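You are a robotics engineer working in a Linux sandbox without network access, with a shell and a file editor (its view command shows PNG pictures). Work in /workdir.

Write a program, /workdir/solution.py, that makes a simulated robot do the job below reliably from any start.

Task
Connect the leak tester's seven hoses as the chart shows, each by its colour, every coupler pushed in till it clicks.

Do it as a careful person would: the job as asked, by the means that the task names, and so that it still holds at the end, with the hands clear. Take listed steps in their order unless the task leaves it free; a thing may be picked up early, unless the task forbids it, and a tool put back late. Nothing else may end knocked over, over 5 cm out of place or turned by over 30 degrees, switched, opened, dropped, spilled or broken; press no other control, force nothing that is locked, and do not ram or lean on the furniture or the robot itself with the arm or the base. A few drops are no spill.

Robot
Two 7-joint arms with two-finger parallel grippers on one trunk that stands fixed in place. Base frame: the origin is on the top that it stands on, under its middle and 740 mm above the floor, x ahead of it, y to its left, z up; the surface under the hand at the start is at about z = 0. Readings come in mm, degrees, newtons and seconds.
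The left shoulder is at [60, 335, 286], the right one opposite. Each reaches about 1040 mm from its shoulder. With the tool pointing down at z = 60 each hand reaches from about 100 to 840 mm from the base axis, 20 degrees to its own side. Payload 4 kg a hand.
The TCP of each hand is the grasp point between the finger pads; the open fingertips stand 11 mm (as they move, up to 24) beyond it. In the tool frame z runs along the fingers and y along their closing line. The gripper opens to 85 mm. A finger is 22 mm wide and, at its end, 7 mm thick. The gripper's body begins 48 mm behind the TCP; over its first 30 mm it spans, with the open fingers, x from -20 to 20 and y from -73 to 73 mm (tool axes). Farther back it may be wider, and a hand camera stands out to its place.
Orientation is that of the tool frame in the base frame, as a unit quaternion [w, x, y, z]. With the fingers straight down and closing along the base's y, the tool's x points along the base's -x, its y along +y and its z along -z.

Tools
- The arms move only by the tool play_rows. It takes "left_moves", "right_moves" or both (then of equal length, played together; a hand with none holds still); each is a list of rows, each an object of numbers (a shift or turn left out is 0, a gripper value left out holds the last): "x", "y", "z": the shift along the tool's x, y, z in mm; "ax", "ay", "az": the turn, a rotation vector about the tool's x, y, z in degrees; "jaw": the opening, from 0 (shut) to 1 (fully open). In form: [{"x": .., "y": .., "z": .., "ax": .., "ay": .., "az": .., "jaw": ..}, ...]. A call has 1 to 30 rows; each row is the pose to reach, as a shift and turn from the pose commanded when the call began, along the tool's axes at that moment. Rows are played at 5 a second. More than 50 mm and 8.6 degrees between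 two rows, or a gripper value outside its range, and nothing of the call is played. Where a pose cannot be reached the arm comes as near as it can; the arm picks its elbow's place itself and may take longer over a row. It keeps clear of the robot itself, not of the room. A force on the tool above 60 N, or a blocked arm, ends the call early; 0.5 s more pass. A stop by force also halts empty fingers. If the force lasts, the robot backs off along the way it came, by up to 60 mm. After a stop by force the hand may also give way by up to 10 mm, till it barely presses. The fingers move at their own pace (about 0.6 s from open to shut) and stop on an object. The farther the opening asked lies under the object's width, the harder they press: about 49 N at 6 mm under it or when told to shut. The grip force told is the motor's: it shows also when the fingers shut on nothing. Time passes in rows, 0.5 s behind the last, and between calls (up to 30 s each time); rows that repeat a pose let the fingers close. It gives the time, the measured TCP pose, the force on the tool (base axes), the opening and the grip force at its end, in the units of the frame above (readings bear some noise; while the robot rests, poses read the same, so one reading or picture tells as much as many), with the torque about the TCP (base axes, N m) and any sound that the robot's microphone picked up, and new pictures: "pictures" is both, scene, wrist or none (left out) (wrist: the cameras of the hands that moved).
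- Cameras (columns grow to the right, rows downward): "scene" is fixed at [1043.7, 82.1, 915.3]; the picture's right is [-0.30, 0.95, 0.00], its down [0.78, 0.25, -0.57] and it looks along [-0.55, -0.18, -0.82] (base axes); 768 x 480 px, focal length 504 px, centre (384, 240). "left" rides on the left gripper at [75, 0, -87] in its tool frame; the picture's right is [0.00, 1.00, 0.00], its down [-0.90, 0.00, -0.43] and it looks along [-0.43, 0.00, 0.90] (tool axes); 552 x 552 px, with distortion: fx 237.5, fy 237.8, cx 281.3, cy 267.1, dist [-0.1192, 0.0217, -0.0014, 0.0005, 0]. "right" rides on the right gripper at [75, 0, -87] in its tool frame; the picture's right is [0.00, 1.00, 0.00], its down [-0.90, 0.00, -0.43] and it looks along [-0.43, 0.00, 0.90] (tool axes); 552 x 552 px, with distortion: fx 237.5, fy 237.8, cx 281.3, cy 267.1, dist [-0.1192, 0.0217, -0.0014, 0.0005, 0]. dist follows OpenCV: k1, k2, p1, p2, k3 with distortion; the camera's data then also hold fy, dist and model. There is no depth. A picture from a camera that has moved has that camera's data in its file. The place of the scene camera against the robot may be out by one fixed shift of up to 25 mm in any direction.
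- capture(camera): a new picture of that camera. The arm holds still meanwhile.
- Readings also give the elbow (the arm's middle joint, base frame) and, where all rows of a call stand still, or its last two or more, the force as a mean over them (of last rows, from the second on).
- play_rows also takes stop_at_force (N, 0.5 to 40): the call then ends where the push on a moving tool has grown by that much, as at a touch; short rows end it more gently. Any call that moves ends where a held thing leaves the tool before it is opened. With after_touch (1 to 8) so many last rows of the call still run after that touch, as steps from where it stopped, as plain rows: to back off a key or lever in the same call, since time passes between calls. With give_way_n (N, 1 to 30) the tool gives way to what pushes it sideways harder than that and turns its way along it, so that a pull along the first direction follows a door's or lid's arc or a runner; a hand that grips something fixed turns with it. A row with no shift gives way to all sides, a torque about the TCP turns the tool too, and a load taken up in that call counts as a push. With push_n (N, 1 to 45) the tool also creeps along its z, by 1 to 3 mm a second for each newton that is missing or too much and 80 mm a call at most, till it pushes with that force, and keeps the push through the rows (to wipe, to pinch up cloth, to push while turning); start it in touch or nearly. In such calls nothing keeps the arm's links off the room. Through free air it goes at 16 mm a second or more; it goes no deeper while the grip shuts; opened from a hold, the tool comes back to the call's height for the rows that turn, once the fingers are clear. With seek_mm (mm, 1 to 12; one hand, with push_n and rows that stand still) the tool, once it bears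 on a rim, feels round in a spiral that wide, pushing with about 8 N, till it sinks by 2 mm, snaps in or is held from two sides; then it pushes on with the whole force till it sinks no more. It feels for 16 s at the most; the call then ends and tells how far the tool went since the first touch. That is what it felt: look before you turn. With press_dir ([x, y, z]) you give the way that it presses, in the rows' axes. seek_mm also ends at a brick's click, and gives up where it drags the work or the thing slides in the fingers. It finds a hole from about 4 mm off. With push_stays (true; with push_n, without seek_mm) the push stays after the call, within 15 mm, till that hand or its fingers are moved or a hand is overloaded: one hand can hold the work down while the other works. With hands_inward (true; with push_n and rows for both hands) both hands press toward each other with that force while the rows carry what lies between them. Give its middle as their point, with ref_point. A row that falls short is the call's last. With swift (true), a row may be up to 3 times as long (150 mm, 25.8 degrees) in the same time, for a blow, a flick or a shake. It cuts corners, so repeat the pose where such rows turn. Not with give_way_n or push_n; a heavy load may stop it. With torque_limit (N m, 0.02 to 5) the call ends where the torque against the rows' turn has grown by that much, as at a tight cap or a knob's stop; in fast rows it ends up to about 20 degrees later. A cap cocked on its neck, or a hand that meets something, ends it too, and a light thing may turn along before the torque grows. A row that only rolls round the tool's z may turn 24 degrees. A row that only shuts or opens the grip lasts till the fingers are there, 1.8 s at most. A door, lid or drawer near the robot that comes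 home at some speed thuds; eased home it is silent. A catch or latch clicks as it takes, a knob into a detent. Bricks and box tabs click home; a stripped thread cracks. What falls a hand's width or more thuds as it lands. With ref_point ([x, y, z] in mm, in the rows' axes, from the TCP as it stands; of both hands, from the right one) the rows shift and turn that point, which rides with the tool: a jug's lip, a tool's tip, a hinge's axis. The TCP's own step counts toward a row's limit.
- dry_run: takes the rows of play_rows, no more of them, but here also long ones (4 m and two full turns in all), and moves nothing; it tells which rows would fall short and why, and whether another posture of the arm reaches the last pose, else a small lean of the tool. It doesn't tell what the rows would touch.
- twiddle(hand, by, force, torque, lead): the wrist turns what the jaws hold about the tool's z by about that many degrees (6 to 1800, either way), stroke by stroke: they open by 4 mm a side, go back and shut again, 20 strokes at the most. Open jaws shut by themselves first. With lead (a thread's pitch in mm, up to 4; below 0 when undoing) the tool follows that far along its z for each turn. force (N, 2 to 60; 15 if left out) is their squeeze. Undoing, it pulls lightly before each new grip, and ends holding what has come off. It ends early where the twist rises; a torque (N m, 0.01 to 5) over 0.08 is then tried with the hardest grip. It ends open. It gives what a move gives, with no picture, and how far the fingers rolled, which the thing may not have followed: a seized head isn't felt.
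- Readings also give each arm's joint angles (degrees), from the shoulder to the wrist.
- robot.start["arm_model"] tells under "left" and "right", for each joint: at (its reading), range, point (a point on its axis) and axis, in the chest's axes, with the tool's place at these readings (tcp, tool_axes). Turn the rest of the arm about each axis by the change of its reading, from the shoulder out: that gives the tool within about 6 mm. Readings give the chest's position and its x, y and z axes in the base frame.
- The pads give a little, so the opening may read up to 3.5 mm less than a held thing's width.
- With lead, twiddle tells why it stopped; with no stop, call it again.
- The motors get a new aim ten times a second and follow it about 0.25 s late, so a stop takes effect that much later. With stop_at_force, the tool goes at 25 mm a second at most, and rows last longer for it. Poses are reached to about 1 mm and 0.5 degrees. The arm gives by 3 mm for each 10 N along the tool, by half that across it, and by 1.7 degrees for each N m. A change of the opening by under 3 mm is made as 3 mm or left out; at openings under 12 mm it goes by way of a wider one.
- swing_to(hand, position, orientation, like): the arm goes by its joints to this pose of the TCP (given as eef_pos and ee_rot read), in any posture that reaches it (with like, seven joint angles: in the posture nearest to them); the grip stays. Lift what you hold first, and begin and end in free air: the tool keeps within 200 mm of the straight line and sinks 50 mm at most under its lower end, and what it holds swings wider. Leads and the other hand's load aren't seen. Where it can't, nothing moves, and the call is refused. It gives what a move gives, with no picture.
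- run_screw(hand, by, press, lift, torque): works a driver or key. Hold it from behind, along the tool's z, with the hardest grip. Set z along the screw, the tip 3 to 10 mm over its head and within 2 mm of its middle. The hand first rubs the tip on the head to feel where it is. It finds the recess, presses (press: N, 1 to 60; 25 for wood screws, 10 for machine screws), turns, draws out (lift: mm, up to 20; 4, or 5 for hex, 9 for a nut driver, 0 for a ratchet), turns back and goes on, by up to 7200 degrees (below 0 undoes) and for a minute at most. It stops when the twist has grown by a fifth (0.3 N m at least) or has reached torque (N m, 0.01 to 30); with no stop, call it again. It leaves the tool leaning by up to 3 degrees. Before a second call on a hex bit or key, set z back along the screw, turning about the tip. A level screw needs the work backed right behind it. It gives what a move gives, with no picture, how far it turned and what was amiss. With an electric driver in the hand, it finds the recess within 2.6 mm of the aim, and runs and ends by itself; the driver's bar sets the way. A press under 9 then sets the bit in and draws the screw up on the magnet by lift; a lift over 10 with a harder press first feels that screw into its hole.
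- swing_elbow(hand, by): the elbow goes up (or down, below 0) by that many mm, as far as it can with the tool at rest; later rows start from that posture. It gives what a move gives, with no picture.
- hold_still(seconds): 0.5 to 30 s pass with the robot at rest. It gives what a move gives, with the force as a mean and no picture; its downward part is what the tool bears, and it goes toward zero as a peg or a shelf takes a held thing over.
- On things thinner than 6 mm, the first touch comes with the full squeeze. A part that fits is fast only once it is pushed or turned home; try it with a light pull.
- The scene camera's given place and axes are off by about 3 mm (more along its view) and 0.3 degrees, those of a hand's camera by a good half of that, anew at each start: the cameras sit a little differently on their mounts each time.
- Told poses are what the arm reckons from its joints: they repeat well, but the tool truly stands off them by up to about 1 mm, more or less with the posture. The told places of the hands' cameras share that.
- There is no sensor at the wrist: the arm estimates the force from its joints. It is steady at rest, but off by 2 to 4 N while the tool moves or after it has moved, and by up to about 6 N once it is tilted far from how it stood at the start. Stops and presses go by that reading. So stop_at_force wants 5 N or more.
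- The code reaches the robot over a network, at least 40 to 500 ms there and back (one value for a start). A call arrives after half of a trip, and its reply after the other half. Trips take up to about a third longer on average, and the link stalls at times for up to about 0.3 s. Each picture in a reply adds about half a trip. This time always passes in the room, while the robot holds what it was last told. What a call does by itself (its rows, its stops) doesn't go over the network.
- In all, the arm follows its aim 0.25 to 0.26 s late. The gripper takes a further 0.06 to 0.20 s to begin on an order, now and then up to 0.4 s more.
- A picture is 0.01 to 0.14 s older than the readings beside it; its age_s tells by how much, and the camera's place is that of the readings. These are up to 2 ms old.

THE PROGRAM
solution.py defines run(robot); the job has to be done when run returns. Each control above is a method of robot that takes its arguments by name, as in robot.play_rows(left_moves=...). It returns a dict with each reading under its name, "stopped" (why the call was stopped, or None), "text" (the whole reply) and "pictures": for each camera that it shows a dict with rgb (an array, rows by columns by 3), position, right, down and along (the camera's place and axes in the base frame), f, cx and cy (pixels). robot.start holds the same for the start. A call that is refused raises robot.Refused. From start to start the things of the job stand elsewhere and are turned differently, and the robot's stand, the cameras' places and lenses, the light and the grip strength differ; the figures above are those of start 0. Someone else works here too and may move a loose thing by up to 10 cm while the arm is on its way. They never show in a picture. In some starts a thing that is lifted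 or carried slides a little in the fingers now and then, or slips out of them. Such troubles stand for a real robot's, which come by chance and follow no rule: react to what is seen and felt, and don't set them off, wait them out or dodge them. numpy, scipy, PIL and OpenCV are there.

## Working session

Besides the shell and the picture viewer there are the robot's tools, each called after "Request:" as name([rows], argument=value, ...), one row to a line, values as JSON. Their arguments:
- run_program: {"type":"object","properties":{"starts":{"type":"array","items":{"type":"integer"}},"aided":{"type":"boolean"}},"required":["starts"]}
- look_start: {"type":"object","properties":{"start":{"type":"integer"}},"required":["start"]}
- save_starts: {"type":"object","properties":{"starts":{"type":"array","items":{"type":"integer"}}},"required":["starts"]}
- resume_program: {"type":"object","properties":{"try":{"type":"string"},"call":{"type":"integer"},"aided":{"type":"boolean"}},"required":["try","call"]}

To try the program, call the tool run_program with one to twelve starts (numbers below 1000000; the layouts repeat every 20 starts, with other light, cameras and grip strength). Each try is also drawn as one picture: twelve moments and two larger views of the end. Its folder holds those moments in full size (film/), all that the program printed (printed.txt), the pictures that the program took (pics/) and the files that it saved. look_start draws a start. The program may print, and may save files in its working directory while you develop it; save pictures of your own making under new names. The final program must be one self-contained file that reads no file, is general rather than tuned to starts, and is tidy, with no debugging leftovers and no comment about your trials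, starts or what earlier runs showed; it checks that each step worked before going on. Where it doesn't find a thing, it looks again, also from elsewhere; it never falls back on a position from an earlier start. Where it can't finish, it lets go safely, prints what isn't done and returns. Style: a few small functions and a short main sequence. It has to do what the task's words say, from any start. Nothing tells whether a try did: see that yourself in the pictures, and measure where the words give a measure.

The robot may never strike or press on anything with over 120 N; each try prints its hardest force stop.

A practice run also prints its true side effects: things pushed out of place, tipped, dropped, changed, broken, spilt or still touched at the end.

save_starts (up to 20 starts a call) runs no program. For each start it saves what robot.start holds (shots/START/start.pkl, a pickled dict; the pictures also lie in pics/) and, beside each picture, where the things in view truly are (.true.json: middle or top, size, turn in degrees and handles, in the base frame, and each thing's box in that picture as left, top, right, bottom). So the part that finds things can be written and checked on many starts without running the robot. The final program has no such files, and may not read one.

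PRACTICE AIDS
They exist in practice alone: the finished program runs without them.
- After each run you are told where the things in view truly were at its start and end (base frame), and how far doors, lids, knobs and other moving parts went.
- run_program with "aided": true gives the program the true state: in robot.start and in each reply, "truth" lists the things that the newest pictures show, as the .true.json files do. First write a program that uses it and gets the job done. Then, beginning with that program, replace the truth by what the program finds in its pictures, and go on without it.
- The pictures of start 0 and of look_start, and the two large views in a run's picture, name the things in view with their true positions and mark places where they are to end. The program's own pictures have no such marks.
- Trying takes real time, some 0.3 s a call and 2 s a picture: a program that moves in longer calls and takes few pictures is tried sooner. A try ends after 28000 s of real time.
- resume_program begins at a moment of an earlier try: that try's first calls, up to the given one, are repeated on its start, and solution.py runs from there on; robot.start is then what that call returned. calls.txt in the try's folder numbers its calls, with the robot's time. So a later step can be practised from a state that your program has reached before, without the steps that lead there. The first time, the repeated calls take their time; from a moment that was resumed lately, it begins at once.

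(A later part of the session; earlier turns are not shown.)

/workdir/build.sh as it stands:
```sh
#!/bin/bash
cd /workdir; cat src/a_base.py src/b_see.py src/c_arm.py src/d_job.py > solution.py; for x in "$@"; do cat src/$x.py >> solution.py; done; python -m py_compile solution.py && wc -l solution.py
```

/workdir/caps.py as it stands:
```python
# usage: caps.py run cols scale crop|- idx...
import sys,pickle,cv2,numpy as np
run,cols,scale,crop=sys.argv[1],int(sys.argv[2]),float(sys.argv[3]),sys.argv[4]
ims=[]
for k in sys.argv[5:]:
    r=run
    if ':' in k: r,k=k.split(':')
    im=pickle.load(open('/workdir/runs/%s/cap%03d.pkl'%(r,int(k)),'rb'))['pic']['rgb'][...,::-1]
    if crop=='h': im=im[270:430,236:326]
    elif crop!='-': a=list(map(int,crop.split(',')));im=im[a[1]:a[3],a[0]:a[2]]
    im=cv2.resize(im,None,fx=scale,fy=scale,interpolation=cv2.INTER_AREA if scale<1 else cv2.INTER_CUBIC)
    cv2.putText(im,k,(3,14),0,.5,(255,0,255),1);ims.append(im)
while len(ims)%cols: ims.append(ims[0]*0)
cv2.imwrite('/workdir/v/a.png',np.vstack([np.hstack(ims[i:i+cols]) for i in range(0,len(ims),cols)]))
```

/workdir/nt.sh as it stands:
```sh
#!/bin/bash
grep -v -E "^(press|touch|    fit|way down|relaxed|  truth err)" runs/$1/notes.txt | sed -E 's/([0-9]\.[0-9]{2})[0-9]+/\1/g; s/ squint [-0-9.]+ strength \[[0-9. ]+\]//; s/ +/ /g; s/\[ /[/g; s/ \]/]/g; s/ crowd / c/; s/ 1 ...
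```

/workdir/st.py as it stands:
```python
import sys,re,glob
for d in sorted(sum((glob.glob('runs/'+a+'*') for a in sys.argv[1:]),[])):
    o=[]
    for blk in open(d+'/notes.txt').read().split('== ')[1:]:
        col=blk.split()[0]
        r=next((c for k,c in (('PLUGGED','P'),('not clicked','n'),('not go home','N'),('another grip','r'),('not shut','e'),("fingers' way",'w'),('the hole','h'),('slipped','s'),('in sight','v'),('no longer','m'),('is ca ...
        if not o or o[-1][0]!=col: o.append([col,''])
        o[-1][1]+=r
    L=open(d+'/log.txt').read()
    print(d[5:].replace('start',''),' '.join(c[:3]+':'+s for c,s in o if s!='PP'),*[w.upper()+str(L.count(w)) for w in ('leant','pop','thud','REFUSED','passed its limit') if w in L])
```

View /workdir/runs/021_start22/film.png

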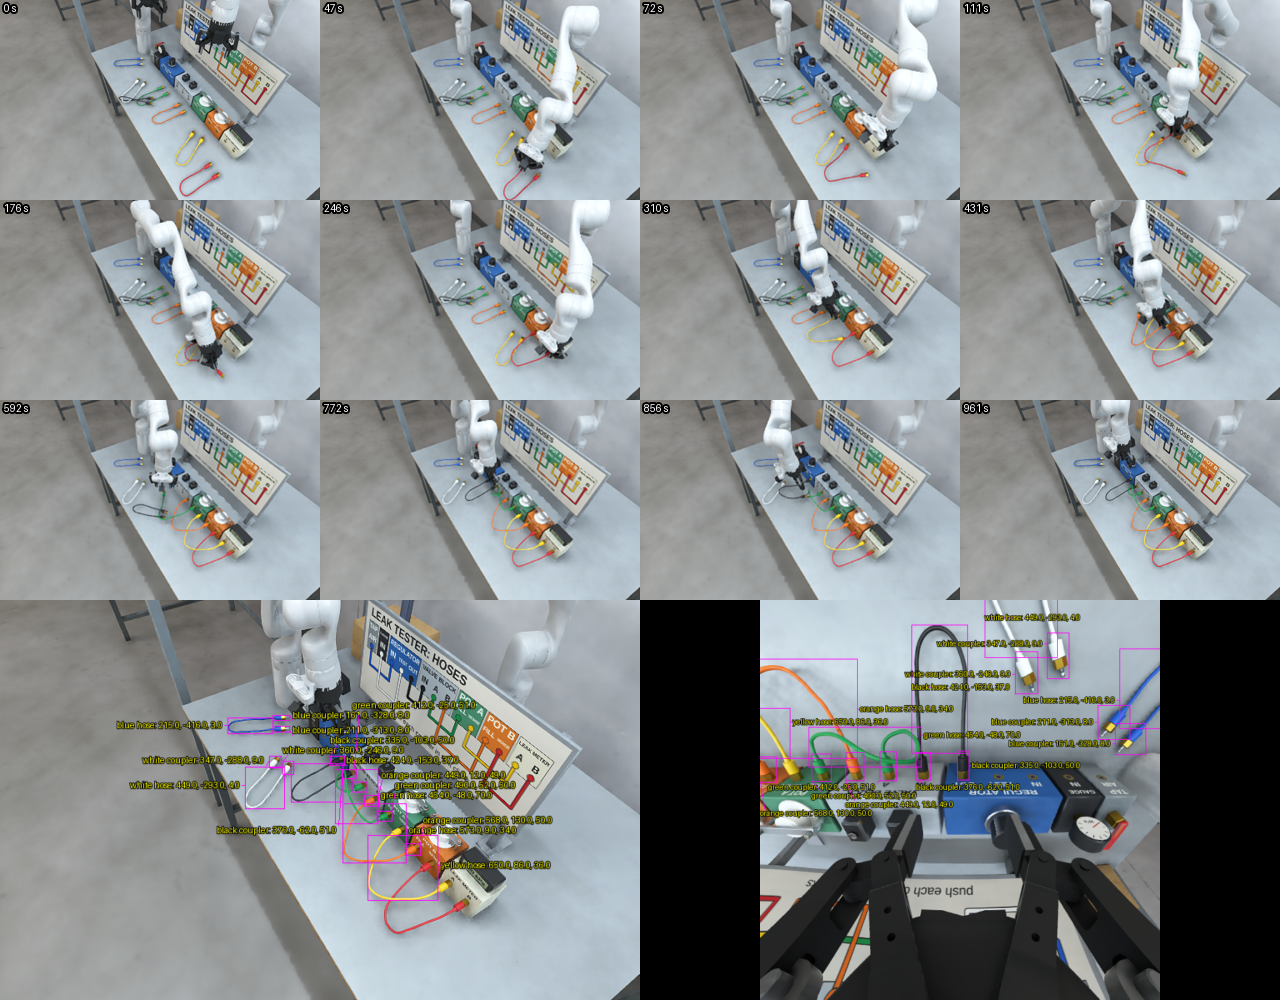

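```bash
cd /workdir && ./build.sh x_log && cp -r src old/src_v6
```

```text
1052 solution.py
```

Request:
run_program(starts=[32,33,34,35,36,37,38,39,40,42,44,47])

```text
start 32: the program ran to its end; ended at 1026 s after 595 calls; force stops 0; side effects: none; picture: runs/022_start32/film.png
truly, at the start (base frame, mm): blue hose middle [356.0, -331.0, 3.0]; blue coupler middle [253.0, -334.0, 8.0], turned 77.0 degrees; blue coupler middle [265.0, -284.0, 8.0], turned 77.0 degrees; white hose middle [438.0, -291.0, 4.0]; white coupler middle [338.0, -268.0, 8.0], turned 62.0 degrees; white coupler middle [362.0, -222.0, 8.0], turned 62.0 degrees; black hose middle [488.0, -154.0, 4.0]; black coupler middle [386.0, -142.0, 8.0], turned 68.0 degrees; black coupler middle [405.0, -94.0, 8.0], turned 69.0 degrees; green hose middle [562.0, -73.0, 4.0]; green coupler middle [462.0, -51.0, 8.0], turned 63.0 degrees; green coupler middle [486.0, -5.0, 8.0], turned 63.0 degrees; orange hose middle [696.0, -58.0, 3.0]; orange coupler middle [596.0, -37.0, 8.0], turned 64.0 degrees; orange coupler middle [619.0, 9.0, 8.0], turned 64.0 degrees; yellow hose middle [765.0, 15.0, 3.0]
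truly, at the end (base frame, mm): blue hose middle [288.0, -286.0, 35.0]; blue coupler middle [179.0, -258.0, 50.0], turned 45.0 degrees; blue coupler middle [262.0, -177.0, 50.0], turned 45.0 degrees; white hose middle [299.0, -212.0, 46.0]; white coupler middle [220.0, -217.0, 50.0], turned 45.0 degrees; white coupler middle [298.0, -140.0, 49.0], turned 46.0 degrees; black hose middle [424.0, -152.0, 34.0]; black coupler middle [335.0, -103.0, 50.0], turned 45.0 degrees; black coupler middle [376.0, -62.0, 50.0], turned 46.0 degrees; green hose middle [520.0, -52.0, 33.0]; green coupler middle [413.0, -25.0, 49.0], turned 44.0 degrees; green coupler middle [490.0, 53.0, 50.0], turned 45.0 degrees; orange hose middle [559.0, 31.0, 44.0]; orange coupler middle [449.0, 12.0, 51.0], turned 48.0 degrees; orange coupler middle [568.0, 130.0, 50.0], turned 44.0 degrees; yellow hose middle [650.0, 86.0, 37.0]
All seven hoses are connected.

start 33: the program ran to its end; ended at 2321 s after 1012 calls; force stops 0; side effects: none; picture: runs/022_start33/film.png
truly, at the start (base frame, mm): blue hose middle [308.0, -356.0, 3.0]; blue coupler middle [214.0, -315.0, 8.0], turned 51.0 degrees; blue coupler middle [247.0, -274.0, 8.0], turned 51.0 degrees; white hose middle [428.0, -310.0, 4.0]; white coupler middle [337.0, -262.0, 8.0], turned 48.0 degrees; white coupler middle [372.0, -224.0, 8.0], turned 48.0 degrees; black hose middle [416.0, -216.0, 3.0]; black coupler middle [335.0, -151.0, 8.0], turned 34.0 degrees; black coupler middle [378.0, -122.0, 8.0], turned 34.0 degrees; green hose middle [559.0, -117.0, 5.0]; green coupler middle [458.0, -90.0, 8.0], turned 62.0 degrees; green coupler middle [486.0, -48.0, 8.0], turned 62.0 degrees; orange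 hose middle [627.0, -118.0, 5.0]; orange coupler middle [570.0, -34.0, 8.0], turned 21.0 degrees; orange coupler middle [615.0, -17.0, 8.0], turned 22.0 degrees; yellow hose middle [680.0, 7.0, 4.0]
truly, at the end (base frame, mm): blue hose middle [287.0, -285.0, 34.0]; blue coupler middle [179.0, -258.0, 50.0], turned 44.0 degrees; blue coupler middle [261.0, -176.0, 50.0], turned 45.0 degrees; white hose middle [325.0, -246.0, 29.0]; white coupler middle [220.0, -217.0, 50.0], turned 46.0 degrees; white coupler middle [298.0, -140.0, 49.0], turned 46.0 degrees; black hose middle [429.0, -147.0, 35.0]; black coupler middle [335.0, -103.0, 49.0], turned 45.0 degrees; black coupler middle [376.0, -62.0, 50.0], turned 45.0 degrees; green hose middle [475.0, -7.0, 34.0]; green coupler middle [413.0, -25.0, 50.0], turned 44.0 degrees; green coupler middle [462.0, -31.0, 9.0], turned -157.0 degrees; orange hose middle [565.0, 7.0, 50.0]; orange coupler middle [449.0, 11.0, 49.0], turned 44.0 degrees; orange coupler middle [568.0, 130.0, 50.0], turned 43.0 degrees; yellow hose middle [651.0, 87.0, 35.0]
Not connected: green

start 34: the program ran to its end; ended at 1100 s after 610 calls; force stops 0; side effects: none; picture: runs/022_start34/film.png
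truly, at the start (base frame, mm): blue hose middle [861.0, -102.0, 3.0]; blue coupler middle [779.0, -164.0, 8.0], turned 113.0 degrees; blue coupler middle [759.0, -117.0, 8.0], turned 113.0 degrees; white hose middle [752.0, 16.0, 4.0]; white coupler middle [708.0, -77.0, 8.0], turned 140.0 degrees; white coupler middle [668.0, -43.0, 8.0], turned 140.0 degrees; black hose middle [675.0, 73.0, 4.0]; black coupler middle [628.0, -18.0, 8.0], turned 138.0 degrees; black coupler middle [590.0, 16.0, 8.0], turned 138.0 degrees; green hose middle [526.0, 145.0, 10.0]; green coupler middle [526.0, 47.0, 8.0], turned 168.0 degrees; green coupler middle [476.0, 56.0, 8.0], turned 169.0 degrees; orange hose middle [620.0, 205.0, 3.0]; orange coupler middle [548.0, 133.0, 8.0], turned 121.0 degrees; orange coupler middle [521.0, 178.0, 8.0], turned 121.0 degrees; yellow hose middle [400.0, 249.0, 3.0]
truly, at the end (base frame, mm): blue hose middle [709.0, -136.0, 36.0]; blue coupler middle [682.0, -245.0, 50.0], turned 136.0 degrees; blue coupler middle [601.0, -163.0, 50.0], turned 134.0 degrees; white hose middle [672.0, -99.0, 33.0]; white coupler middle [642.0, -204.0, 50.0], turned 134.0 degrees; white coupler middle [564.0, -126.0, 50.0], turned 135.0 degrees; black hose middle [578.0, -2.0, 34.0]; black coupler middle [527.0, -90.0, 50.0], turned 135.0 degrees; black coupler middle [486.0, -49.0, 49.0], turned 136.0 degrees; green hose middle [481.0, 91.0, 35.0]; green coupler middle [450.0, -11.0, 49.0], turned 135.0 degrees; green coupler middle [372.0, 66.0, 50.0], turned 134.0 degrees; orange hose middle [416.0, 148.0, 35.0]; orange coupler middle [412.0, 25.0, 50.0], turned 136.0 degrees; orange coupler middle [294.0, 143.0, 50.0], turned 134.0 degrees; yellow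 hose middle [338.0, 227.0, 36.0]
All seven hoses are connected.

start 35: the program ran to its end; ended at 1148 s after 594 calls; force stops 0; side effects: none; picture: runs/022_start35/film.png
truly, at the start (base frame, mm): blue hose middle [399.0, -443.0, 3.0]; blue coupler middle [323.0, -373.0, 8.0], turned 33.0 degrees; blue coupler middle [367.0, -345.0, 8.0], turned 33.0 degrees; white hose middle [389.0, -243.0, 4.0]; white coupler middle [289.0, -222.0, 8.0], turned 64.0 degrees; white coupler middle [312.0, -176.0, 8.0], turned 64.0 degrees; black hose middle [501.0, -223.0, 4.0]; black coupler middle [419.0, -161.0, 8.0], turned 38.0 degrees; black coupler middle [460.0, -129.0, 8.0], turned 38.0 degrees; green hose middle [519.0, -104.0, 4.0]; green coupler middle [430.0, -52.0, 8.0], turned 45.0 degrees; green coupler middle [467.0, -15.0, 8.0], turned 45.0 degrees; orange hose middle [663.0, -31.0, 3.0]; orange coupler middle [566.0, 2.0, 8.0], turned 57.0 degrees; orange coupler middle [595.0, 45.0, 8.0], turned 57.0 degrees; yellow hose middle [767.0, -7.0, 3.0]
truly, at the end (base frame, mm): blue hose middle [288.0, -285.0, 34.0]; blue coupler middle [179.0, -259.0, 49.0], turned 44.0 degrees; blue coupler middle [261.0, -176.0, 50.0], turned 45.0 degrees; white hose middle [325.0, -247.0, 31.0]; white coupler middle [220.0, -217.0, 50.0], turned 46.0 degrees; white coupler middle [298.0, -140.0, 49.0], turned 45.0 degrees; black hose middle [425.0, -150.0, 32.0]; black coupler middle [335.0, -103.0, 49.0], turned 44.0 degrees; black coupler middle [376.0, -62.0, 50.0], turned 45.0 degrees; green hose middle [520.0, -53.0, 34.0]; green coupler middle [412.0, -25.0, 50.0], turned 45.0 degrees; green coupler middle [490.0, 53.0, 50.0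], turned 45.0 degrees; orange hose middle [572.0, 15.0, 29.0]; orange coupler middle [449.0, 12.0, 50.0], turned 44.0 degrees; orange coupler middle [568.0, 130.0, 50.0], turned 44.0 degrees; yellow hose middle [651.0, 84.0, 33.0]
All seven hoses are connected.

start 36: the program ran to its end; ended at 965 s after 536 calls; force stops 0; side effects: none; picture: runs/022_start36/film.png
truly, at the start (base frame, mm): blue hose middle [343.0, -417.0, 3.0]; blue coupler middle [254.0, -367.0, 8.0], turned 46.0 degrees; blue coupler middle [290.0, -330.0, 8.0], turned 46.0 degrees; white hose middle [404.0, -314.0, 4.0]; white coupler middle [313.0, -267.0, 8.0], turned 48.0 degrees; white coupler middle [347.0, -228.0, 8.0], turned 48.0 degrees; black hose middle [523.0, -209.0, 4.0]; black coupler middle [423.0, -186.0, 8.0], turned 62.0 degrees; black coupler middle [448.0, -140.0, 8.0], turned 62.0 degrees; green hose middle [534.0, -127.0, 4.0]; green coupler middle [462.0, -54.0, 8.0], turned 29.0 degrees; green coupler middle [507.0, -28.0, 8.0], turned 29.0 degrees; orange hose middle [667.0, -114.0, 3.0]; orange coupler middle [575.0, -68.0, 8.0], turned 49.0 degrees; orange coupler middle [609.0, -29.0, 8.0], turned 49.0 degrees; yellow hose middle [763.0, 13.0, 4.0]
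truly, at the end (base frame, mm): blue hose middle [287.0, -285.0, 33.0]; blue coupler middle [179.0, -258.0, 49.0], turned 45.0 degrees; blue coupler middle [261.0, -176.0, 50.0], turned 45.0 degrees; white hose middle [327.0, -246.0, 31.0]; white coupler middle [221.0, -217.0, 49.0], turned 45.0 degrees; white coupler middle [298.0, -140.0, 50.0], turned 44.0 degrees; black hose middle [425.0, -150.0, 33.0]; black coupler middle [335.0, -103.0, 49.0], turned 44.0 degrees; black coupler middle [376.0, -62.0, 50.0], turned 45.0 degrees; green hose middle [520.0, -53.0, 33.0]; green coupler middle [413.0, -25.0, 49.0], turned 45.0 degrees; green coupler middle [490.0, 53.0, 50.0], turned 45.0 degrees; orange hose middle [574.0, 10.0, 36.0]; orange coupler middle [449.0, 12.0, 50.0], turned 45.0 degrees; orange coupler middle [568.0, 131.0, 50.0], turned 44.0 degrees; yellow hose middle [650.0, 86.0, 36.0]
All seven hoses are connected.

start 37: the program ran to its end; ended at 3199 s after 1488 calls; force stops 0; side effects: none; picture: runs/022_start37/film.png
truly, at the start (base frame, mm): blue hose middle [400.0, -401.0, 21.0]; blue coupler middle [300.0, -391.0, 8.0], turned 79.0 degrees; blue coupler middle [318.0, -348.0, 10.0], turned 147.0 degrees; white hose middle [417.0, -347.0, 4.0]; white coupler middle [359.0, -261.0, 8.0], turned 18.0 degrees; white coupler middle [410.0, -246.0, 8.0], turned 22.0 degrees; black hose middle [479.0, -255.0, 4.0]; black coupler middle [413.0, -176.0, 8.0], turned 25.0 degrees; black coupler middle [460.0, -154.0, 8.0], turned 25.0 degrees; green hose middle [561.0, -139.0, 4.0]; green coupler middle [474.0, -86.0, 8.0], turned 44.0 degrees; green coupler middle [511.0, -50.0, 8.0], turned 44.0 degrees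; orange hose middle [641.0, -82.0, 4.0]; orange coupler middle [566.0, -13.0, 8.0], turned 32.0 degrees; orange coupler middle [610.0, 15.0, 9.0], turned 34.0 degrees; yellow hose middle [657.0, 0.0, 5.0]
truly, at the end (base frame, mm): blue hose middle [286.0, -286.0, 41.0]; blue coupler middle [261.0, -177.0, 50.0], turned -136.0 degrees; blue coupler middle [179.0, -258.0, 51.0], turned -134.0 degrees; white hose middle [314.0, -254.0, 31.0]; white coupler middle [220.0, -217.0, 50.0], turned 45.0 degrees; white coupler middle [297.0, -140.0, 50.0], turned 44.0 degrees; black hose middle [426.0, -150.0, 33.0]; black coupler middle [335.0, -103.0, 49.0], turned 45.0 degrees; black coupler middle [376.0, -62.0, 50.0], turned 45.0 degrees; green hose middle [520.0, -53.0, 34.0]; green coupler middle [413.0, -25.0, 50.0], turned 45.0 degrees; green coupler middle [490.0, 53.0, 50.0], turned 44.0 degrees; orange hose middle [569.0, 19.0, 24.0]; orange coupler middle [450.0, 12.0, 50.0], turned 46.0 degrees; orange coupler middle [569.0, 130.0, 50.0], turned 47.0 degrees; yellow hose middle [611.0, 108.0, 49.0]
All seven hoses are connected.

start 38: the program ran to its end; ended at 965 s after 537 calls; force stops 0; side effects: none; picture: runs/022_start38/film.png
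truly, at the start (base frame, mm): blue hose middle [240.0, -378.0, 3.0]; blue coupler middle [151.0, -328.0, 8.0], turned 46.0 degrees; blue coupler middle [187.0, -291.0, 8.0], turned 46.0 degrees; white hose middle [403.0, -247.0, 3.0]; white coupler middle [318.0, -220.0, 8.0], turned 75.0 degrees; white coupler middle [331.0, -169.0, 8.0], turned 75.0 degrees; black hose middle [488.0, -267.0, 3.0]; black coupler middle [417.0, -193.0, 8.0], turned 29.0 degrees; black coupler middle [463.0, -168.0, 8.0], turned 29.0 degrees; green hose middle [465.0, -144.0, 3.0]; green coupler middle [360.0, -134.0, 8.0], turned 44.0 degrees; green coupler middle [398.0, -98.0, 8.0], turned 43.0 degrees; orange hose middle [652.0, -104.0, 3.0]; orange coupler middle [588.0, -25.0, 8.0], turned 24.0 degrees; orange coupler middle [635.0, -3.0, 8.0], turned 24.0 degrees; yellow hose middle [687.0, 42.0, 3.0]
truly, at the end (base frame, mm): blue hose middle [288.0, -285.0, 36.0]; blue coupler middle [179.0, -258.0, 49.0], turned 45.0 degrees; blue coupler middle [261.0, -176.0, 50.0], turned 45.0 degrees; white hose middle [309.0, -258.0, 36.0]; white coupler middle [220.0, -217.0, 50.0], turned 46.0 degrees; white coupler middle [298.0, -140.0, 49.0], turned 45.0 degrees; black hose middle [425.0, -150.0, 33.0]; black coupler middle [335.0, -103.0, 49.0], turned 44.0 degrees; black coupler middle [376.0, -62.0, 50.0], turned 45.0 degrees; green hose middle [532.0, -30.0, 51.0]; green coupler middle [413.0, -25.0, 49.0], turned 44.0 degrees; green coupler middle [490.0, 53.0, 50.0], turned 44.0 degrees; orange hose middle [573.0, 9.0, 34.0]; orange coupler middle [449.0, 12.0, 49.0], turned 44.0 degrees; orange coupler middle [568.0, 130.0, 50.0], turned 44.0 degrees; yellow hose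 middle [651.0, 86.0, 35.0]
All seven hoses are connected.

start 39: the program ran to its end; ended at 942 s after 549 calls; force stops 0; side effects: none; picture: runs/022_start39/film.png
truly, at the start (base frame, mm): blue hose middle [346.0, -368.0, 3.0]; blue coupler middle [261.0, -310.0, 8.0], turned 41.0 degrees; blue coupler middle [301.0, -276.0, 8.0], turned 41.0 degrees; white hose middle [398.0, -274.0, 3.0]; white coupler middle [313.0, -217.0, 8.0], turned 43.0 degrees; white coupler middle [342.0, -191.0, 8.0], turned 48.0 degrees; black hose middle [460.0, -237.0, 3.0]; black coupler middle [402.0, -160.0, 8.0], turned 19.0 degrees; black coupler middle [431.0, -135.0, 8.0], turned 27.0 degrees; green hose middle [613.0, -130.0, 4.0]; green coupler middle [511.0, -127.0, 8.0], turned 74.0 degrees; green coupler middle [525.0, -77.0, 8.0], turned 74.0 degrees; orange hose middle [584.0, -49.0, 3.0]; orange coupler middle [488.0, -14.0, 8.0], turned 56.0 degrees; orange coupler middle [517.0, 28.0, 8.0], turned 56.0 degrees; yellow hose middle [664.0, 11.0, 3.0]
truly, at the end (base frame, mm): blue hose middle [287.0, -285.0, 33.0]; blue coupler middle [179.0, -258.0, 49.0], turned 45.0 degrees; blue coupler middle [261.0, -176.0, 50.0], turned 45.0 degrees; white hose middle [322.0, -246.0, 31.0]; white coupler middle [220.0, -217.0, 50.0], turned 45.0 degrees; white coupler middle [298.0, -139.0, 49.0], turned 46.0 degrees; black hose middle [425.0, -150.0, 33.0]; black coupler middle [335.0, -103.0, 49.0], turned 44.0 degrees; black coupler middle [376.0, -62.0, 50.0], turned 45.0 degrees; green hose middle [520.0, -52.0, 33.0]; green coupler middle [413.0, -25.0, 49.0], turned 44.0 degrees; green coupler middle [490.0, 53.0, 50.0],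 turned 45.0 degrees; orange hose middle [573.0, 9.0, 35.0]; orange coupler middle [449.0, 12.0, 50.0], turned 45.0 degrees; orange coupler middle [568.0, 131.0, 50.0], turned 44.0 degrees; yellow hose middle [651.0, 88.0, 35.0]
All seven hoses are connected.

start 40: the program ran to its end; ended at 1153 s after 650 calls; force stops 0; side effects: none; picture: runs/022_start40/film.png
truly, at the start (base frame, mm): blue hose middle [358.0, -405.0, 4.0]; blue coupler middle [272.0, -349.0, 8.0], turned 42.0 degrees; blue coupler middle [310.0, -314.0, 8.0], turned 42.0 degrees; white hose middle [334.0, -336.0, 5.0]; white coupler middle [260.0, -265.0, 8.0], turned 32.0 degrees; white coupler middle [303.0, -239.0, 8.0], turned 30.0 degrees; black hose middle [442.0, -185.0, 4.0]; black coupler middle [356.0, -130.0, 8.0], turned 43.0 degrees; black coupler middle [393.0, -94.0, 8.0], turned 43.0 degrees; green hose middle [546.0, -88.0, 4.0]; green coupler middle [457.0, -37.0, 8.0], turned 46.0 degrees; green coupler middle [493.0, 0.0, 8.0], turned 46.0 degrees; orange hose middle [669.0, 1.0, 4.0]; orange coupler middle [567.0, -1.0, 8.0], turned 76.0 degrees; orange coupler middle [579.0, 49.0, 8.0], turned 76.0 degrees; yellow hose middle [743.0, 78.0, 6.0]
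truly, at the end (base frame, mm): blue hose middle [287.0, -285.0, 35.0]; blue coupler middle [179.0, -258.0, 50.0], turned 45.0 degrees; blue coupler middle [261.0, -176.0, 50.0], turned 45.0 degrees; white hose middle [327.0, -245.0, 33.0]; white coupler middle [220.0, -217.0, 50.0], turned 45.0 degrees; white coupler middle [298.0, -140.0, 50.0], turned 44.0 degrees; black hose middle [425.0, -150.0, 33.0]; black coupler middle [335.0, -103.0, 49.0], turned 44.0 degrees; black coupler middle [376.0, -62.0, 50.0], turned 45.0 degrees; green hose middle [519.0, -54.0, 32.0]; green coupler middle [413.0, -26.0, 50.0], turned 45.0 degrees; green coupler middle [490.0, 53.0, 49.0], turned 46.0 degrees; orange hose middle [533.0, 34.0, 88.0]; orange coupler middle [449.0, 12.0, 51.0], turned 46.0 degrees; orange coupler middle [568.0, 130.0, 50.0], turned 44.0 degrees; yellow hose middle [651.0, 86.0, 45.0]
All seven hoses are connected.

start 42: the program ran to its end; ended at 1013 s after 587 calls; force stops 0; side effects: none; picture: runs/022_start42/film.png
truly, at the start (base frame, mm): blue hose middle [215.0, -416.0, 3.0]; blue coupler middle [161.0, -328.0, 8.0], turned 17.0 degrees; blue coupler middle [211.0, -313.0, 8.0], turned 17.0 degrees; white hose middle [448.0, -297.0, 9.0]; white coupler middle [347.0, -288.0, 8.0], turned 70.0 degrees; white coupler middle [361.0, -245.0, 8.0], turned 73.0 degrees; black hose middle [493.0, -271.0, 21.0]; black coupler middle [451.0, -179.0, 8.0], turned 30.0 degrees; black coupler middle [489.0, -174.0, 10.0], turned 92.0 degrees; green hose middle [453.0, -194.0, 4.0]; green coupler middle [366.0, -141.0, 8.0], turned 41.0 degrees; green coupler middle [403.0, -103.0, 8.0], turned 44.0 degrees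; orange hose middle [545.0, -84.0, 3.0]; orange coupler middle [461.0, -27.0, 8.0], turned 41.0 degrees; orange coupler middle [500.0, 7.0, 8.0], turned 41.0 degrees; yellow hose middle [713.0, 58.0, 3.0]
truly, at the end (base frame, mm): blue hose middle [287.0, -285.0, 36.0]; blue coupler middle [179.0, -258.0, 50.0], turned 45.0 degrees; blue coupler middle [261.0, -176.0, 50.0], turned 45.0 degrees; white hose middle [325.0, -247.0, 31.0]; white coupler middle [220.0, -217.0, 50.0], turned 46.0 degrees; white coupler middle [298.0, -140.0, 49.0], turned 46.0 degrees; black hose middle [423.0, -152.0, 33.0]; black coupler middle [334.0, -103.0, 50.0], turned 45.0 degrees; black coupler middle [376.0, -62.0, 49.0], turned 46.0 degrees; green hose middle [521.0, -52.0, 35.0]; green coupler middle [413.0, -25.0, 50.0], turned 47.0 degrees; green coupler middle [490.0, 53.0, 50.0], turned 44.0 degrees; orange hose middle [573.0, 10.0, 36.0]; orange coupler middle [449.0, 12.0, 49.0], turned 44.0 degrees; orange coupler middle [568.0, 130.0, 50.0], turned 44.0 degrees; yellow hose middle [650.0, 86.0, 37.0]
All seven hoses are connected.

start 44: the program ran to its end; ended at 1447 s after 668 calls; force stops 0; side effects: none; picture: runs/022_start44/film.png
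truly, at the start (base frame, mm): blue hose middle [312.0, -379.0, 3.0]; blue coupler middle [232.0, -314.0, 8.0], turned 36.0 degrees; blue coupler middle [274.0, -283.0, 8.0], turned 36.0 degrees; white hose middle [393.0, -354.0, 4.0]; white coupler middle [345.0, -263.0, 8.0], turned 13.0 degrees; white coupler middle [396.0, -251.0, 8.0], turned 13.0 degrees; black hose middle [495.0, -164.0, 5.0]; black coupler middle [391.0, -151.0, 8.0], turned 69.0 degrees; black coupler middle [412.0, -106.0, 9.0], turned 69.0 degrees; green hose middle [549.0, -137.0, 5.0]; green coupler middle [474.0, -75.0, 8.0], turned 36.0 degrees; green coupler middle [504.0, -42.0, 8.0], turned 37.0 degrees; orange hose middle [631.0, -55.0, 4.0]; orange coupler middle [534.0, -20.0, 8.0], turned 56.0 degrees; orange coupler middle [564.0, 23.0, 8.0], turned 56.0 degrees; yellow hose middle [694.0, -15.0, 4.0]
truly, at the end (base frame, mm): blue hose middle [288.0, -285.0, 35.0]; blue coupler middle [179.0, -258.0, 50.0], turned 45.0 degrees; blue coupler middle [261.0, -176.0, 50.0], turned 45.0 degrees; white hose middle [325.0, -247.0, 31.0]; white coupler middle [220.0, -217.0, 50.0], turned 46.0 degrees; white coupler middle [298.0, -140.0, 49.0], turned 46.0 degrees; black hose middle [431.0, -142.0, 51.0]; black coupler middle [376.0, -62.0, 50.0], turned -135.0 degrees; black coupler middle [335.0, -103.0, 49.0], turned -135.0 degrees; green hose middle [516.0, -48.0, 27.0]; green coupler middle [412.0, -25.0, 50.0], turned 45.0 degrees; green coupler middle [490.0, 53.0, 50.0], turned 45.0 degrees; orange hose middle [573.0, 9.0, 34.0]; orange coupler middle [449.0, 12.0, 50.0], turned 46.0 degrees; orange coupler middle [568.0, 130.0, 50.0], turned 44.0 degrees; yellow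 hose middle [652.0, 87.0, 36.0]
All seven hoses are connected.

start 47: the program ran to its end; ended at 1430 s after 749 calls; force stops 0; side effects: none; picture: runs/022_start47/film.png
truly, at the start (base frame, mm): blue hose middle [300.0, -358.0, 3.0]; blue coupler middle [197.0, -349.0, 8.0], turned 70.0 degrees; blue coupler middle [215.0, -300.0, 8.0], turned 70.0 degrees; white hose middle [421.0, -353.0, 5.0]; white coupler middle [346.0, -281.0, 8.0], turned 32.0 degrees; white coupler middle [399.0, -252.0, 9.0], turned 26.0 degrees; black hose middle [399.0, -261.0, 4.0]; black coupler middle [315.0, -204.0, 8.0], turned 39.0 degrees; black coupler middle [353.0, -168.0, 8.0], turned 41.0 degrees; green hose middle [485.0, -187.0, 4.0]; green coupler middle [400.0, -129.0, 8.0], turned 41.0 degrees; green coupler middle [440.0, -95.0, 8.0], turned 41.0 degrees; orange hose middle [678.0, -8.0, 5.0]; orange coupler middle [574.0, 3.0, 8.0], turned 72.0 degrees; orange coupler middle [593.0, 41.0, 9.0], turned 75.0 degrees; yellow hose middle [712.0, 44.0, 6.0]
truly, at the end (base frame, mm): blue hose middle [287.0, -285.0, 34.0]; blue coupler middle [179.0, -258.0, 50.0], turned 45.0 degrees; blue coupler middle [261.0, -176.0, 50.0], turned 45.0 degrees; white hose middle [327.0, -245.0, 30.0]; white coupler middle [220.0, -217.0, 49.0], turned 45.0 degrees; white coupler middle [298.0, -140.0, 50.0], turned 45.0 degrees; black hose middle [402.0, -147.0, 41.0]; black coupler middle [335.0, -102.0, 50.0], turned 47.0 degrees; black coupler middle [376.0, -62.0, 50.0], turned 45.0 degrees; green hose middle [523.0, -51.0, 41.0]; green coupler middle [413.0, -25.0, 49.0], turned 44.0 degrees; green coupler middle [490.0, 53.0, 50.0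], turned 45.0 degrees; orange hose middle [563.0, 28.0, 48.0]; orange coupler middle [568.0, 130.0, 50.0], turned -136.0 degrees; orange coupler middle [450.0, 11.0, 49.0], turned 45.0 degrees; yellow hose middle [614.0, 73.0, 52.0]
All seven hoses are connected.
```

```bash
cd /workdir; cp solution.py old/sol_v6_log.py; python st.py 022; ./nt.sh 022_start33 v | grep "^== green" | cut -c1-330 | head -24
```

```text
022_32 red:PrnP gre:PrP
022_33 red:PrP gre:Pcnrrheeeeeooow gre:oooooooooooooooooooooooooooooooo LEANT9
022_34 blu:rPrnP yel:PrP
022_35 red:rPP yel:rnPrP
022_36 red:rPP
022_37 red:rPP yel:PrP ora:Pcreeeeerrnvvvv blu:PrnP ora:rrrrnevvvvvvvvP
022_38 red:rPP
022_39 red:rPrP
022_40 red:rPP yel:PrrrnP gre:PrP
022_42 red:rPrP bla:nPP
022_44 red:rPrP bla:rhrrPP
022_47 red:rrrPrP ora:PcP whi:rerhPP
== green 0|[255,259] [83 274 8]y81|[261,265] [84 274 8]y80|p 6 r [14.2 2.4] [0 0 10 0] c0|[267] hover [-3. 1.] 1 0.72|shut [0.4 0.6 -0.1] 15.6|draw 40 0 [1.7 0.2]|[278] port [-2.8 -2.] 1.2|PLUGGED 6
== green 0|[294,298] [75 326 8]y136|p 8 r [22.6 14.7] [0 4 0 -1] c0.1|[300] hover [-5. 1.5] -4 0.57|slid [-0. -0.3 -0.3] [0.1 0.4 -0.4]|[305] hover [-2.3 0.] 0 0.46|shut [-0.1 -0.6 0.1] 15.6|draw 0 0 [0.1 0.]|lay down 105 456 0 3.2|!! the hose is caught
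== green 1|[323,327] [125 384 8]y102|p 8 r [16.8 5.9] [0 4 10 -2] c0.1|[329] hover [-6.3 0.2] 12 0.17|slid [0.6 -0.7 -0.1] [-0.8 0.9 1.5]|[335] hover [-0.5 0.5] -19 0.17|shut [-0.5 0.7 -0.] 16.7|draw 25 0 [0.1 0.1]|[346] port [-3.4 -1.6] 1.13|!! has not clicked yet
== green 2|[382,386]|[388,392] [112 398 8]y159|p 8 r [17.4 10.2] [0 -4 0 0] c0.1|p 8 Sr [7.8 1.8] [180 0 10 0] c0.2|[394] hover [-0.5 -0.5] 0 0.72|shut [-0. 0. 0.1] 15.2|lay down 120 398 50 6|!! regrip
== green 3|[407,411]|[413,417] [92 414 8]y156|p 8 l [inf inf] [0 -4 0 -2] c1.9|p 8 Sr [10.1 8.5] [205 0 10 2] c0|shut [0.4 0.1 1.7] 4.2|lay down 105 474 0 10|caught [-0.5 -0.1 0.4] [-2.6 3.3 12.5]|caught [-0.9 -1.1 0.1] [-18.6 25.1 1.4]|!! regrip
== green 4|[440,444] [111 397 8]y103|p 8 r [17.5 7.6] [0 0 10 -2] c0|[446] hover [-0. 1.2] 0 0.52|slid [0.5 -0.1 0.3] [0.6 -0.5 0.6]|[452] hover [15.8 7.5] 23 0.24|shut [0.3 0.3 -0.1] 16.7|draw 0 0 [6.4 0.5]|[463] port [-3.3 -1.4] 0.3|[465] port [-3.3 -1.7] 0.79|lay down 105 453 0 3.3|!! the coupler does not find the hole
== green 5|[477,481] [91 399 8]y69|p 8 r [19.2 7.7] [0 4 10 3] c0|p 8 Sr [9.1 4.8] [-25 0 10 4] c0.2|shut [0.4 -0.1 -0.2] 0|!! EMPTY
== green 6|[492,496] [91 398 8]y70|p 8 r [19.6 10.2] [0 -4 10 4] c1.5|[498] hover [-3.5 0.2] 2 0.38|slid [0.7 -1.5 -0.5] [-1.3 6.2 1.5]|[506] hover [0. 0.] -29 0|shut [-0.5 1.2 0.4] 0|!! EMPTY
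== green 7|[513,517]|[519,523]|[525,529] [50 396 8]y76|p 8 l [inf inf] [0 -4 0 -2] c3|p 8 Sr [15.3 12.5] [25 0 -30 5] c1.1|shut [0.2 -0.2 -0.1] 0|!! EMPTY
== green 8|[542,546]|[548,552]|[554,558] [50 397 8]y76|p 8 l [inf inf] [0 -4 0 -2] c3.5|p 8 Sr [14.2 11.6] [25 0 -30 5] c0.8|shut [0.1 -0.4 0.2] 0|!! EMPTY
== green 9|[571,575] [50 395 8]y78|p 8 l [inf inf] [0 -4 0 -2] c4.3|p 8 Sr [11.3 9.2] [-25 0 10 1] c4.6|shut [0.2 0.6 0.2] 0|!! EMPTY
== green 10|[585,589] [33 363 8]y133|p 8 l [inf inf] [0 -4 0 -2] c2.3|p 8 Sl [inf inf] [-25 0 -50 0] c11.5|!! a green coupler lies out of reach
== green 11|[591,595] [33 363 8]y133|p 8 l [inf inf] [0 -4 0 -2] c2.3|p 8 Sl [inf inf] [-25 0 -50 0] c11.6|!! a green coupler lies out of reach
== green 12|[597,601] [33 363 8]y133|p 8 l [inf inf] [0 -4 0 -2] c2.4|p 8 Sl [inf inf] [-25 0 -50 0] c10.9|!! a green coupler lies out of reach
== green 13|[603,607] [33 363 8]y132|p 8 l [inf inf] [0 -4 0 -2] c1.9|p 8 Sr [inf 20.6] [205 0 30 1] c6.3|!! something is in the fingers' way
== green 14|[820,824] [41 364 8]y155|p 8 l [inf inf] [0 -4 0 -2] c1.8|p 8 Sl [inf inf] [-25 0 -50 0] c12.4|!! a green coupler lies out of reach
== green 15|[826,830] [40 365 8]y155|p 8 l [inf inf] [0 -4 0 -2] c2.2|p 8 Sl [inf inf] [-25 0 -50 0] c9.5|!! a green coupler lies out of reach
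== green 16|[832,836] [41 365 8]y155|p 8 l [inf inf] [0 -4 0 -2] c1.9|p 8 Sl [inf inf] [-25 0 -50 0] c10|!! a green coupler lies out of reach
== green 17|[838,842] [40 365 8]y155|p 8 l [inf inf] [0 -4 0 -2] c1.9|p 8 Sl [inf inf] [-25 0 -50 0] c8.8|!! a green coupler lies out of reach
== green 18|[844,848] [40 365 8]y155|p 8 l [inf inf] [0 -4 0 -2] c1.8|p 8 Sl [inf inf] [-25 0 -50 0] c10.2|!! a green coupler lies out of reach
== green 19|[850,854] [40 365 8]y154|p 8 l [inf inf] [0 -4 0 -2] c1.9|p 8 Sl [inf inf] [-25 0 -50 0] c12.3|!! a green coupler lies out of reach
== green 20|[856,860] [41 365 8]y155|p 8 l [inf inf] [0 -4 0 -2] c1.9|p 8 Sl [inf inf] [-25 0 -50 0] c11.3|!! a green coupler lies out of reach
== green 21|[862,866] [40 365 8]y155|p 8 l [inf inf] [0 -4 0 -2] c2.2|p 8 Sl [inf inf] [-25 0 -50 0] c9.6|!! a green coupler lies out of reach
== green 22|[868,872] [40 365 8]y156|p 8 l [inf inf] [0 -4 0 -2] c1.8|p 8 Sl [inf inf] [-25 0 -50 0] c11.8|!! a green coupler lies out of reach
```

```bash
cd /workdir && grep -n leant runs/022_start33/log.txt | cut -c1-260 | head -4; python caps.py 022_start33 4 .68 40,0,512,330 183 257 296 325 390 415 442 479 494 527 587 822; grep -n "^== " runs/022_start33/notes.txt | sed -n 6,9p;  ./nt.sh 022_start33 v | grep "^== orange" | cut -c1-300
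```

```text
424:424 play_ r 866.0 [127.2 461.4  47.9] [  64   66   64   80  -61   62 -176] [ 0.2 -1.1 -1.1] 3.4 stopped in row 23 (right hand): the arm was blocked (forearm on someth ['the right forearm leant on something, up to 31 N']
425:425 play_ r 867.8 [124.8 466.3  38.2] [  63   66   63   80  -62   60 -175] [-0.4 -0.4  0.4] 3.4  ['the right forearm leant on something, up to 40 N', 'hardest press of base, trunk or arm so far: 40 N']
426:426 play_ r 869.0 [124.4 466.6  38.4] [  63   66   63   80  -62   61 -175] [-1.   0.4  1. ] 29.6  ['the right forearm leant on something, up to 42 N', 'hardest press of base, trunk or arm so far: 41 N']
427:427 play_ r 872.6 [118.4 452.7  94.9] [  67   63   70   80  -60   68 -176] [-3.2  1.3 -2.4] 29.6  ['the right forearm leant on something, up to 41 N', 'hardest press of base, trunk or arm so far: 41 N']
70:== orange 0 350.8
87:== orange 0 418.3
110:== green 0 500.7
125:== green 0 572.5
== orange 0|[172,176] [160 473 8]y-23 [140 429 8]y-26|p 10 r [14.5 3.1] [0 0 10 0] c0|p 7 r [15. 2.2] [0 0 10 0] c0|[178] hover [1.5 0.2] -1 0.78|shut [0.8 -0.1 0.1] 15.2|draw 25 0 [0. 0.]|[193] port [-3.9 -1.6] 1.03|PLUGGED 10
== orange 0|[211,215] [91 425 8]y46|p 7 r [18.3 7.7] [0 0 10 1] c2.6|[217] hover [-1.8 0.] 1 0.79|slid [0.4 -0.3 0.6] [-1. 1.3 0.5]|[222] hover [-4.8 3.] 1 0.69|shut [-0.1 0.3 0.1] 17.1|draw 25 0 [0.6 0.6]|[232] port [-1.9 -4.6] 1.21|PLUGGED 7Traceback (most recent call last):
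  File "/workdir/caps.py", line 8, in <module>
    im=pickle.load(open('/workdir/runs/%s/cap%03d.pkl'%(r,int(k)),'rb'))['pic']['rgb'][...,::-1]
                   ~~~~^^^^^^^^^^^^^^^^^^^^^^^^^^^^^^^^^^^^^^^^^^^^^^^^
FileNotFoundError: [Errno 2] No such file or directory: '/workdir/runs/022_start33/cap183.pkl'
```

View /workdir/v/a.png

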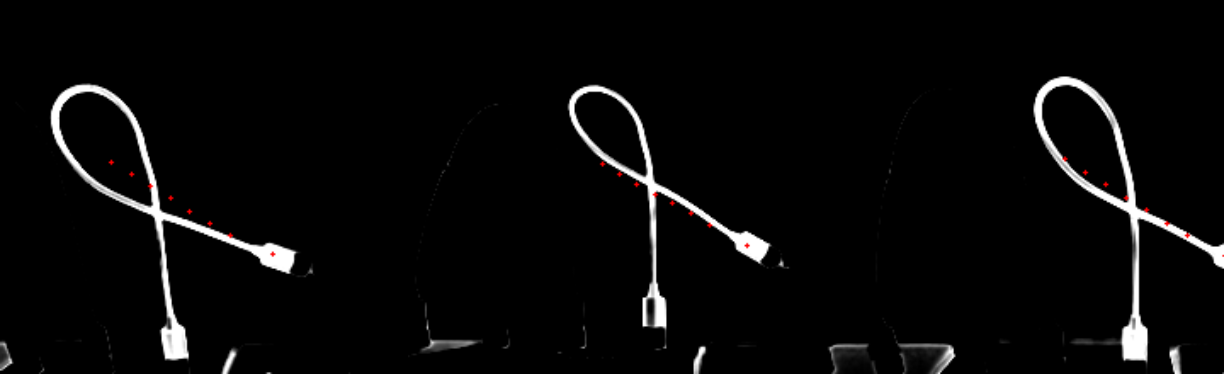

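```bash
cd /workdir && python caps.py 022_start33 4 .8 80,30,472,310 174 213 257 296 325 390 415 442 479 494 527 822
```

```text
(no output)
```

View /workdir/v/a.png

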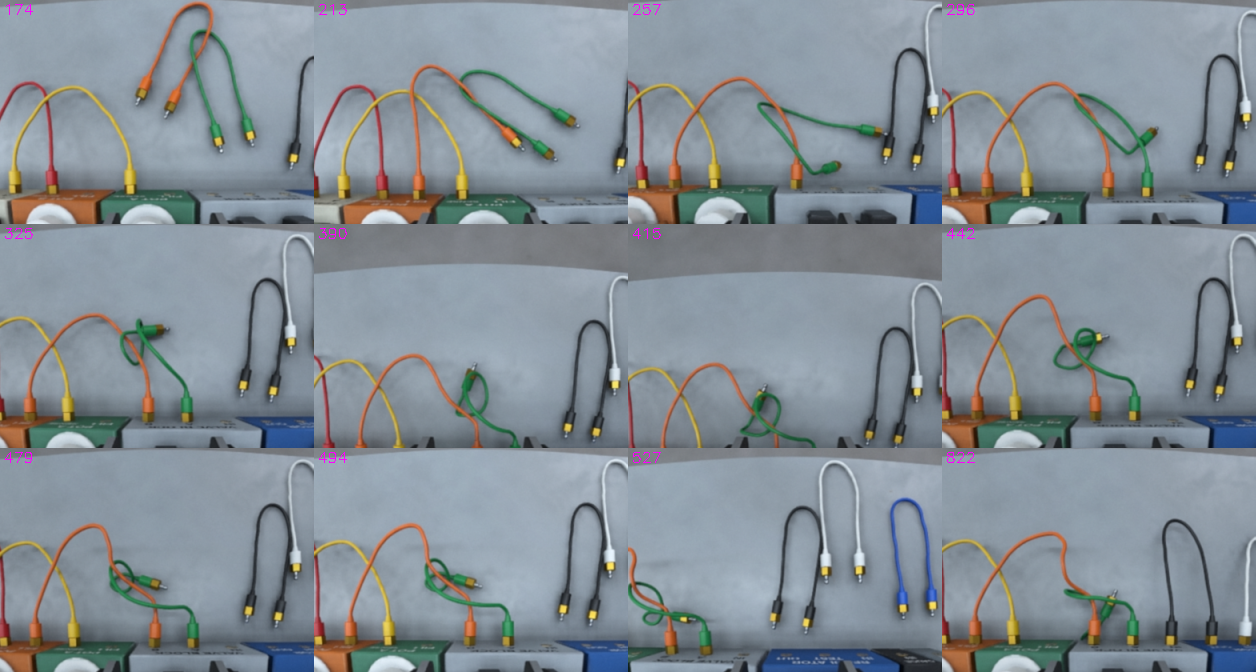

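```bash
cd /workdir && ./nt.sh 022_start37 v | grep "^== \(orange\|yellow\)" | sed -E 's/\|\[[0-9]+\] (hover|port)[^|]*//g; s/\|slid[^|]*//; s/shut \[[^]]*\]/sh/; s/\|p [0-9]+ l \[inf inf\] \[0 -4 0 -2\] c[0-9.]+/|X/' | cut -c1-190
```

```text
== yellow 0|[104,108] [134 603 8]y-46 [85 543 8]y-35|p 12 r [16.9 8.1] [0 0 15 0] c1.1|p 9 r [11.3 2.9] [0 0 10 0] c0|sh 15.5|draw 40 0 [4.9 0.1]|PLUGGED 12
== yellow 0|[142,146] [40 559 8]y17|X|p 9 Sr [9.5 8.2] [180 0 10 7] c2.7|sh 6.5|lay down 75 514 25 3.3|!! regrip
== yellow 1|[160,164] [56 542 8]y24|p 9 r [13.5 5.5] [0 4 10 0] c0|sh 15.5|draw 25 0 [0. 0.]|PLUGGED 9
== orange 0|[196,200] [168 501 8]y72 [142 501 8]y91|p 7 r [inf 8.] [0 0 0 1] c0|p 10 r [16.3 14.6] [0 0 5 0] c10.6|sh 15.2|draw 25 0 [0. 0.]|PLUGGED 7
== orange 0|[238,242] [111 514 8]y54|p 10 r [14.9 7.5] [0 4 5 1] c0.1|sh 15.2|draw 25 -20 [1.9 0.]|lay down 105 444 0 3.8|caught [0.2 2.6 0.4] [29.8 26.2 3.]|!! the hose is caught
== orange 1|[268,272] [133 504 8]y-29|p 10 r [13.7 5.] [0 4 10 0] c0.9|sh 3.1|lay down 150 460 -25 2.8|!! regrip
== orange 2|[287,291] [84 472 22]y-2t16|p 10 r [19.6 11.3] [0 0 15 0] c4|p 10 Sr [8.8 2.9] [0 0 10 5] c0|sh 0|!! EMPTY
== orange 3|[302,306] [84 472 22]y-3t22|p 10 r [21.7 11.5] [0 0 10 4] c0.4|sh 0|!! EMPTY
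== orange 4|[323,327]|[329,333]|[335,339] [51 471 8]y11|X|p 10 Sr [8.4 6.2] [180 0 10 6] c0|sh 0|!! EMPTY
== orange 5|[349,353]|[355,359]|[362,366] [53 468 16]y10t12|X|p 10 Sr [8.6 5.2] [0 0 0 6] c0|sh 0|!! EMPTY
== orange 6|[376,380]|[382,386]|[389,393] [51 471 8]y12|X|p 10 Sr [8. 5.7] [-25 0 10 5] c0|sh 0|!! EMPTY
== orange 7|[404,408] [54 464 18]y-6t20|X|p 10 Sr [7.8 4.3] [-25 0 10 5] c0|sh 3.1|lay down 135 449 0 3.2|caught [-4.4 0.6 -0.9] [-21.7 1.9 -4.]|!! regrip
== orange 8|[426,430] [134 480 12]y-22t-28|p 10 r [inf 6.1] [0 4 5 0] c0|p 10 Sr [5.6 1.9] [0 0 0 0] c0|sh 4|lay down 150 452 -25 2.6|!! regrip
== orange 9|[445,449] [96 459 8]y-3|p 10 r [16.4 5.] [0 4 15 0] c0.1|sh 16.1|draw 25 0 [0. 0.]|!! has not clicked yet
== orange 10|[498,502]|[504,508]|[511,515]|[517,521]|[523,527]|!! no loose orange coupler is in sight
== orange 11|[529,533]|[535,539]|[542,546]|[548,552]|[554,558]|!! no loose orange coupler is in sight
== orange 12|[560,564]|[566,570]|[573,577]|[579,583]|[585,589]|!! no loose orange coupler is in sight
== orange 13|[591,595]|[597,601]|[604,608]|[610,614]|[616,620]|!! no loose orange coupler is in sight
== orange 14|[962,966]|[968,972]|[975,979]|[981,985] [88 509 8]y-100|p 10 l [21.4 25.] [0 4 0 2] c0.2|p 10 Sl [5.3 8.6] [180 0 10 0] c0|sh 15.2|lay down 150 448 -25 7.3|caught [-2.3 2.7 -3.1
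== orange 15|[1008,1012]|[1014,1018]|[1020,1024]|[1026,1030] [89 486 8]y-32|p 10 r [18.6 11.9] [0 -4 10 2] c0.1|sh 2.5|lay down 150 456 -25 7.1|!! regrip
== orange 16|[1052,1056]|[1058,1062]|[1065,1069]|[1071,1075] [85 500 8]y-9|p 10 r [18.7 7.6] [0 0 10 3] c0|sh 3.7|lay down 150 471 -25 6.7|!! regrip
== orange 17|[1095,1099] [125 501 8]y-35|p 10 r [12.9 4.8] [0 0 15 0] c0|p 10 Sr [5.7 2.6] [180 0 0 0] c0|sh 15.2|lay down 135 465 -25 2.3|!! regrip
== orange 18|[1114,1118] [126 463 8]y-23|p 10 r [13. 5.6] [0 4 5 0] c0|sh 15.2|draw 25 0 [0. 0.]|!! has not clicked yet
== orange 19|[1168,1172] [98 510 16]y-0t2|p 10 r [17.3 9.1] [0 0 15 2] c0|sh 1.2|!! EMPTY
== orange 20|[1187,1191]|[1193,1197]|[1200,1204]|[1206,1210]|[1212,1216]|!! no loose orange coupler is in sight
== orange 21|[1218,1222]|[1224,1228]|[1231,1235]|[1237,1241]|[1243,1247]|!! no loose orange coupler is in sight
== orange 22|[1249,1253]|[1255,1259]|[1262,1266]|[1268,1272]|[1274,1278]|!! no loose orange coupler is in sight
== orange 23|[1280,1284]|[1286,1290]|[1293,1297]|[1299,1303]|[1305,1309]|!! no loose orange coupler is in sight
== orange 24|[1311,1315]|[1317,1321]|[1324,1328]|[1330,1334]|[1336,1340]|!! no loose orange coupler is in sight
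== orange 25|[1342,1346]|[1348,1352]|[1355,1359]|[1361,1365]|[1367,1371]|!! no loose orange coupler is in sight
== orange 26|[1373,1377]|[1379,1383]|[1386,1390]|[1392,1396]|[1398,1402]|!! no loose orange coupler is in sight
== orange 27|[1404,1408]|[1410,1414]|[1417,1421]|[1423,1427]|[1429,1433]|!! no loose orange coupler is in sight
== orange 28|[1435,1439]|[1441,1445]|[1448,1452] [79 497 21]y10t28|p 10 r [24.2 10.6] [0 0 25 4] c0.1|sh 15.5|draw 40 20 [17. 0.]|PLUGGED 10|All seven hoses are connected.|
```

```bash
cd /workdir && python caps.py 022_start37 4 .8 80,30,472,310 6 106 198 240 270 289 325 406 447 500 1116 1189
```

```text
(no output)
```

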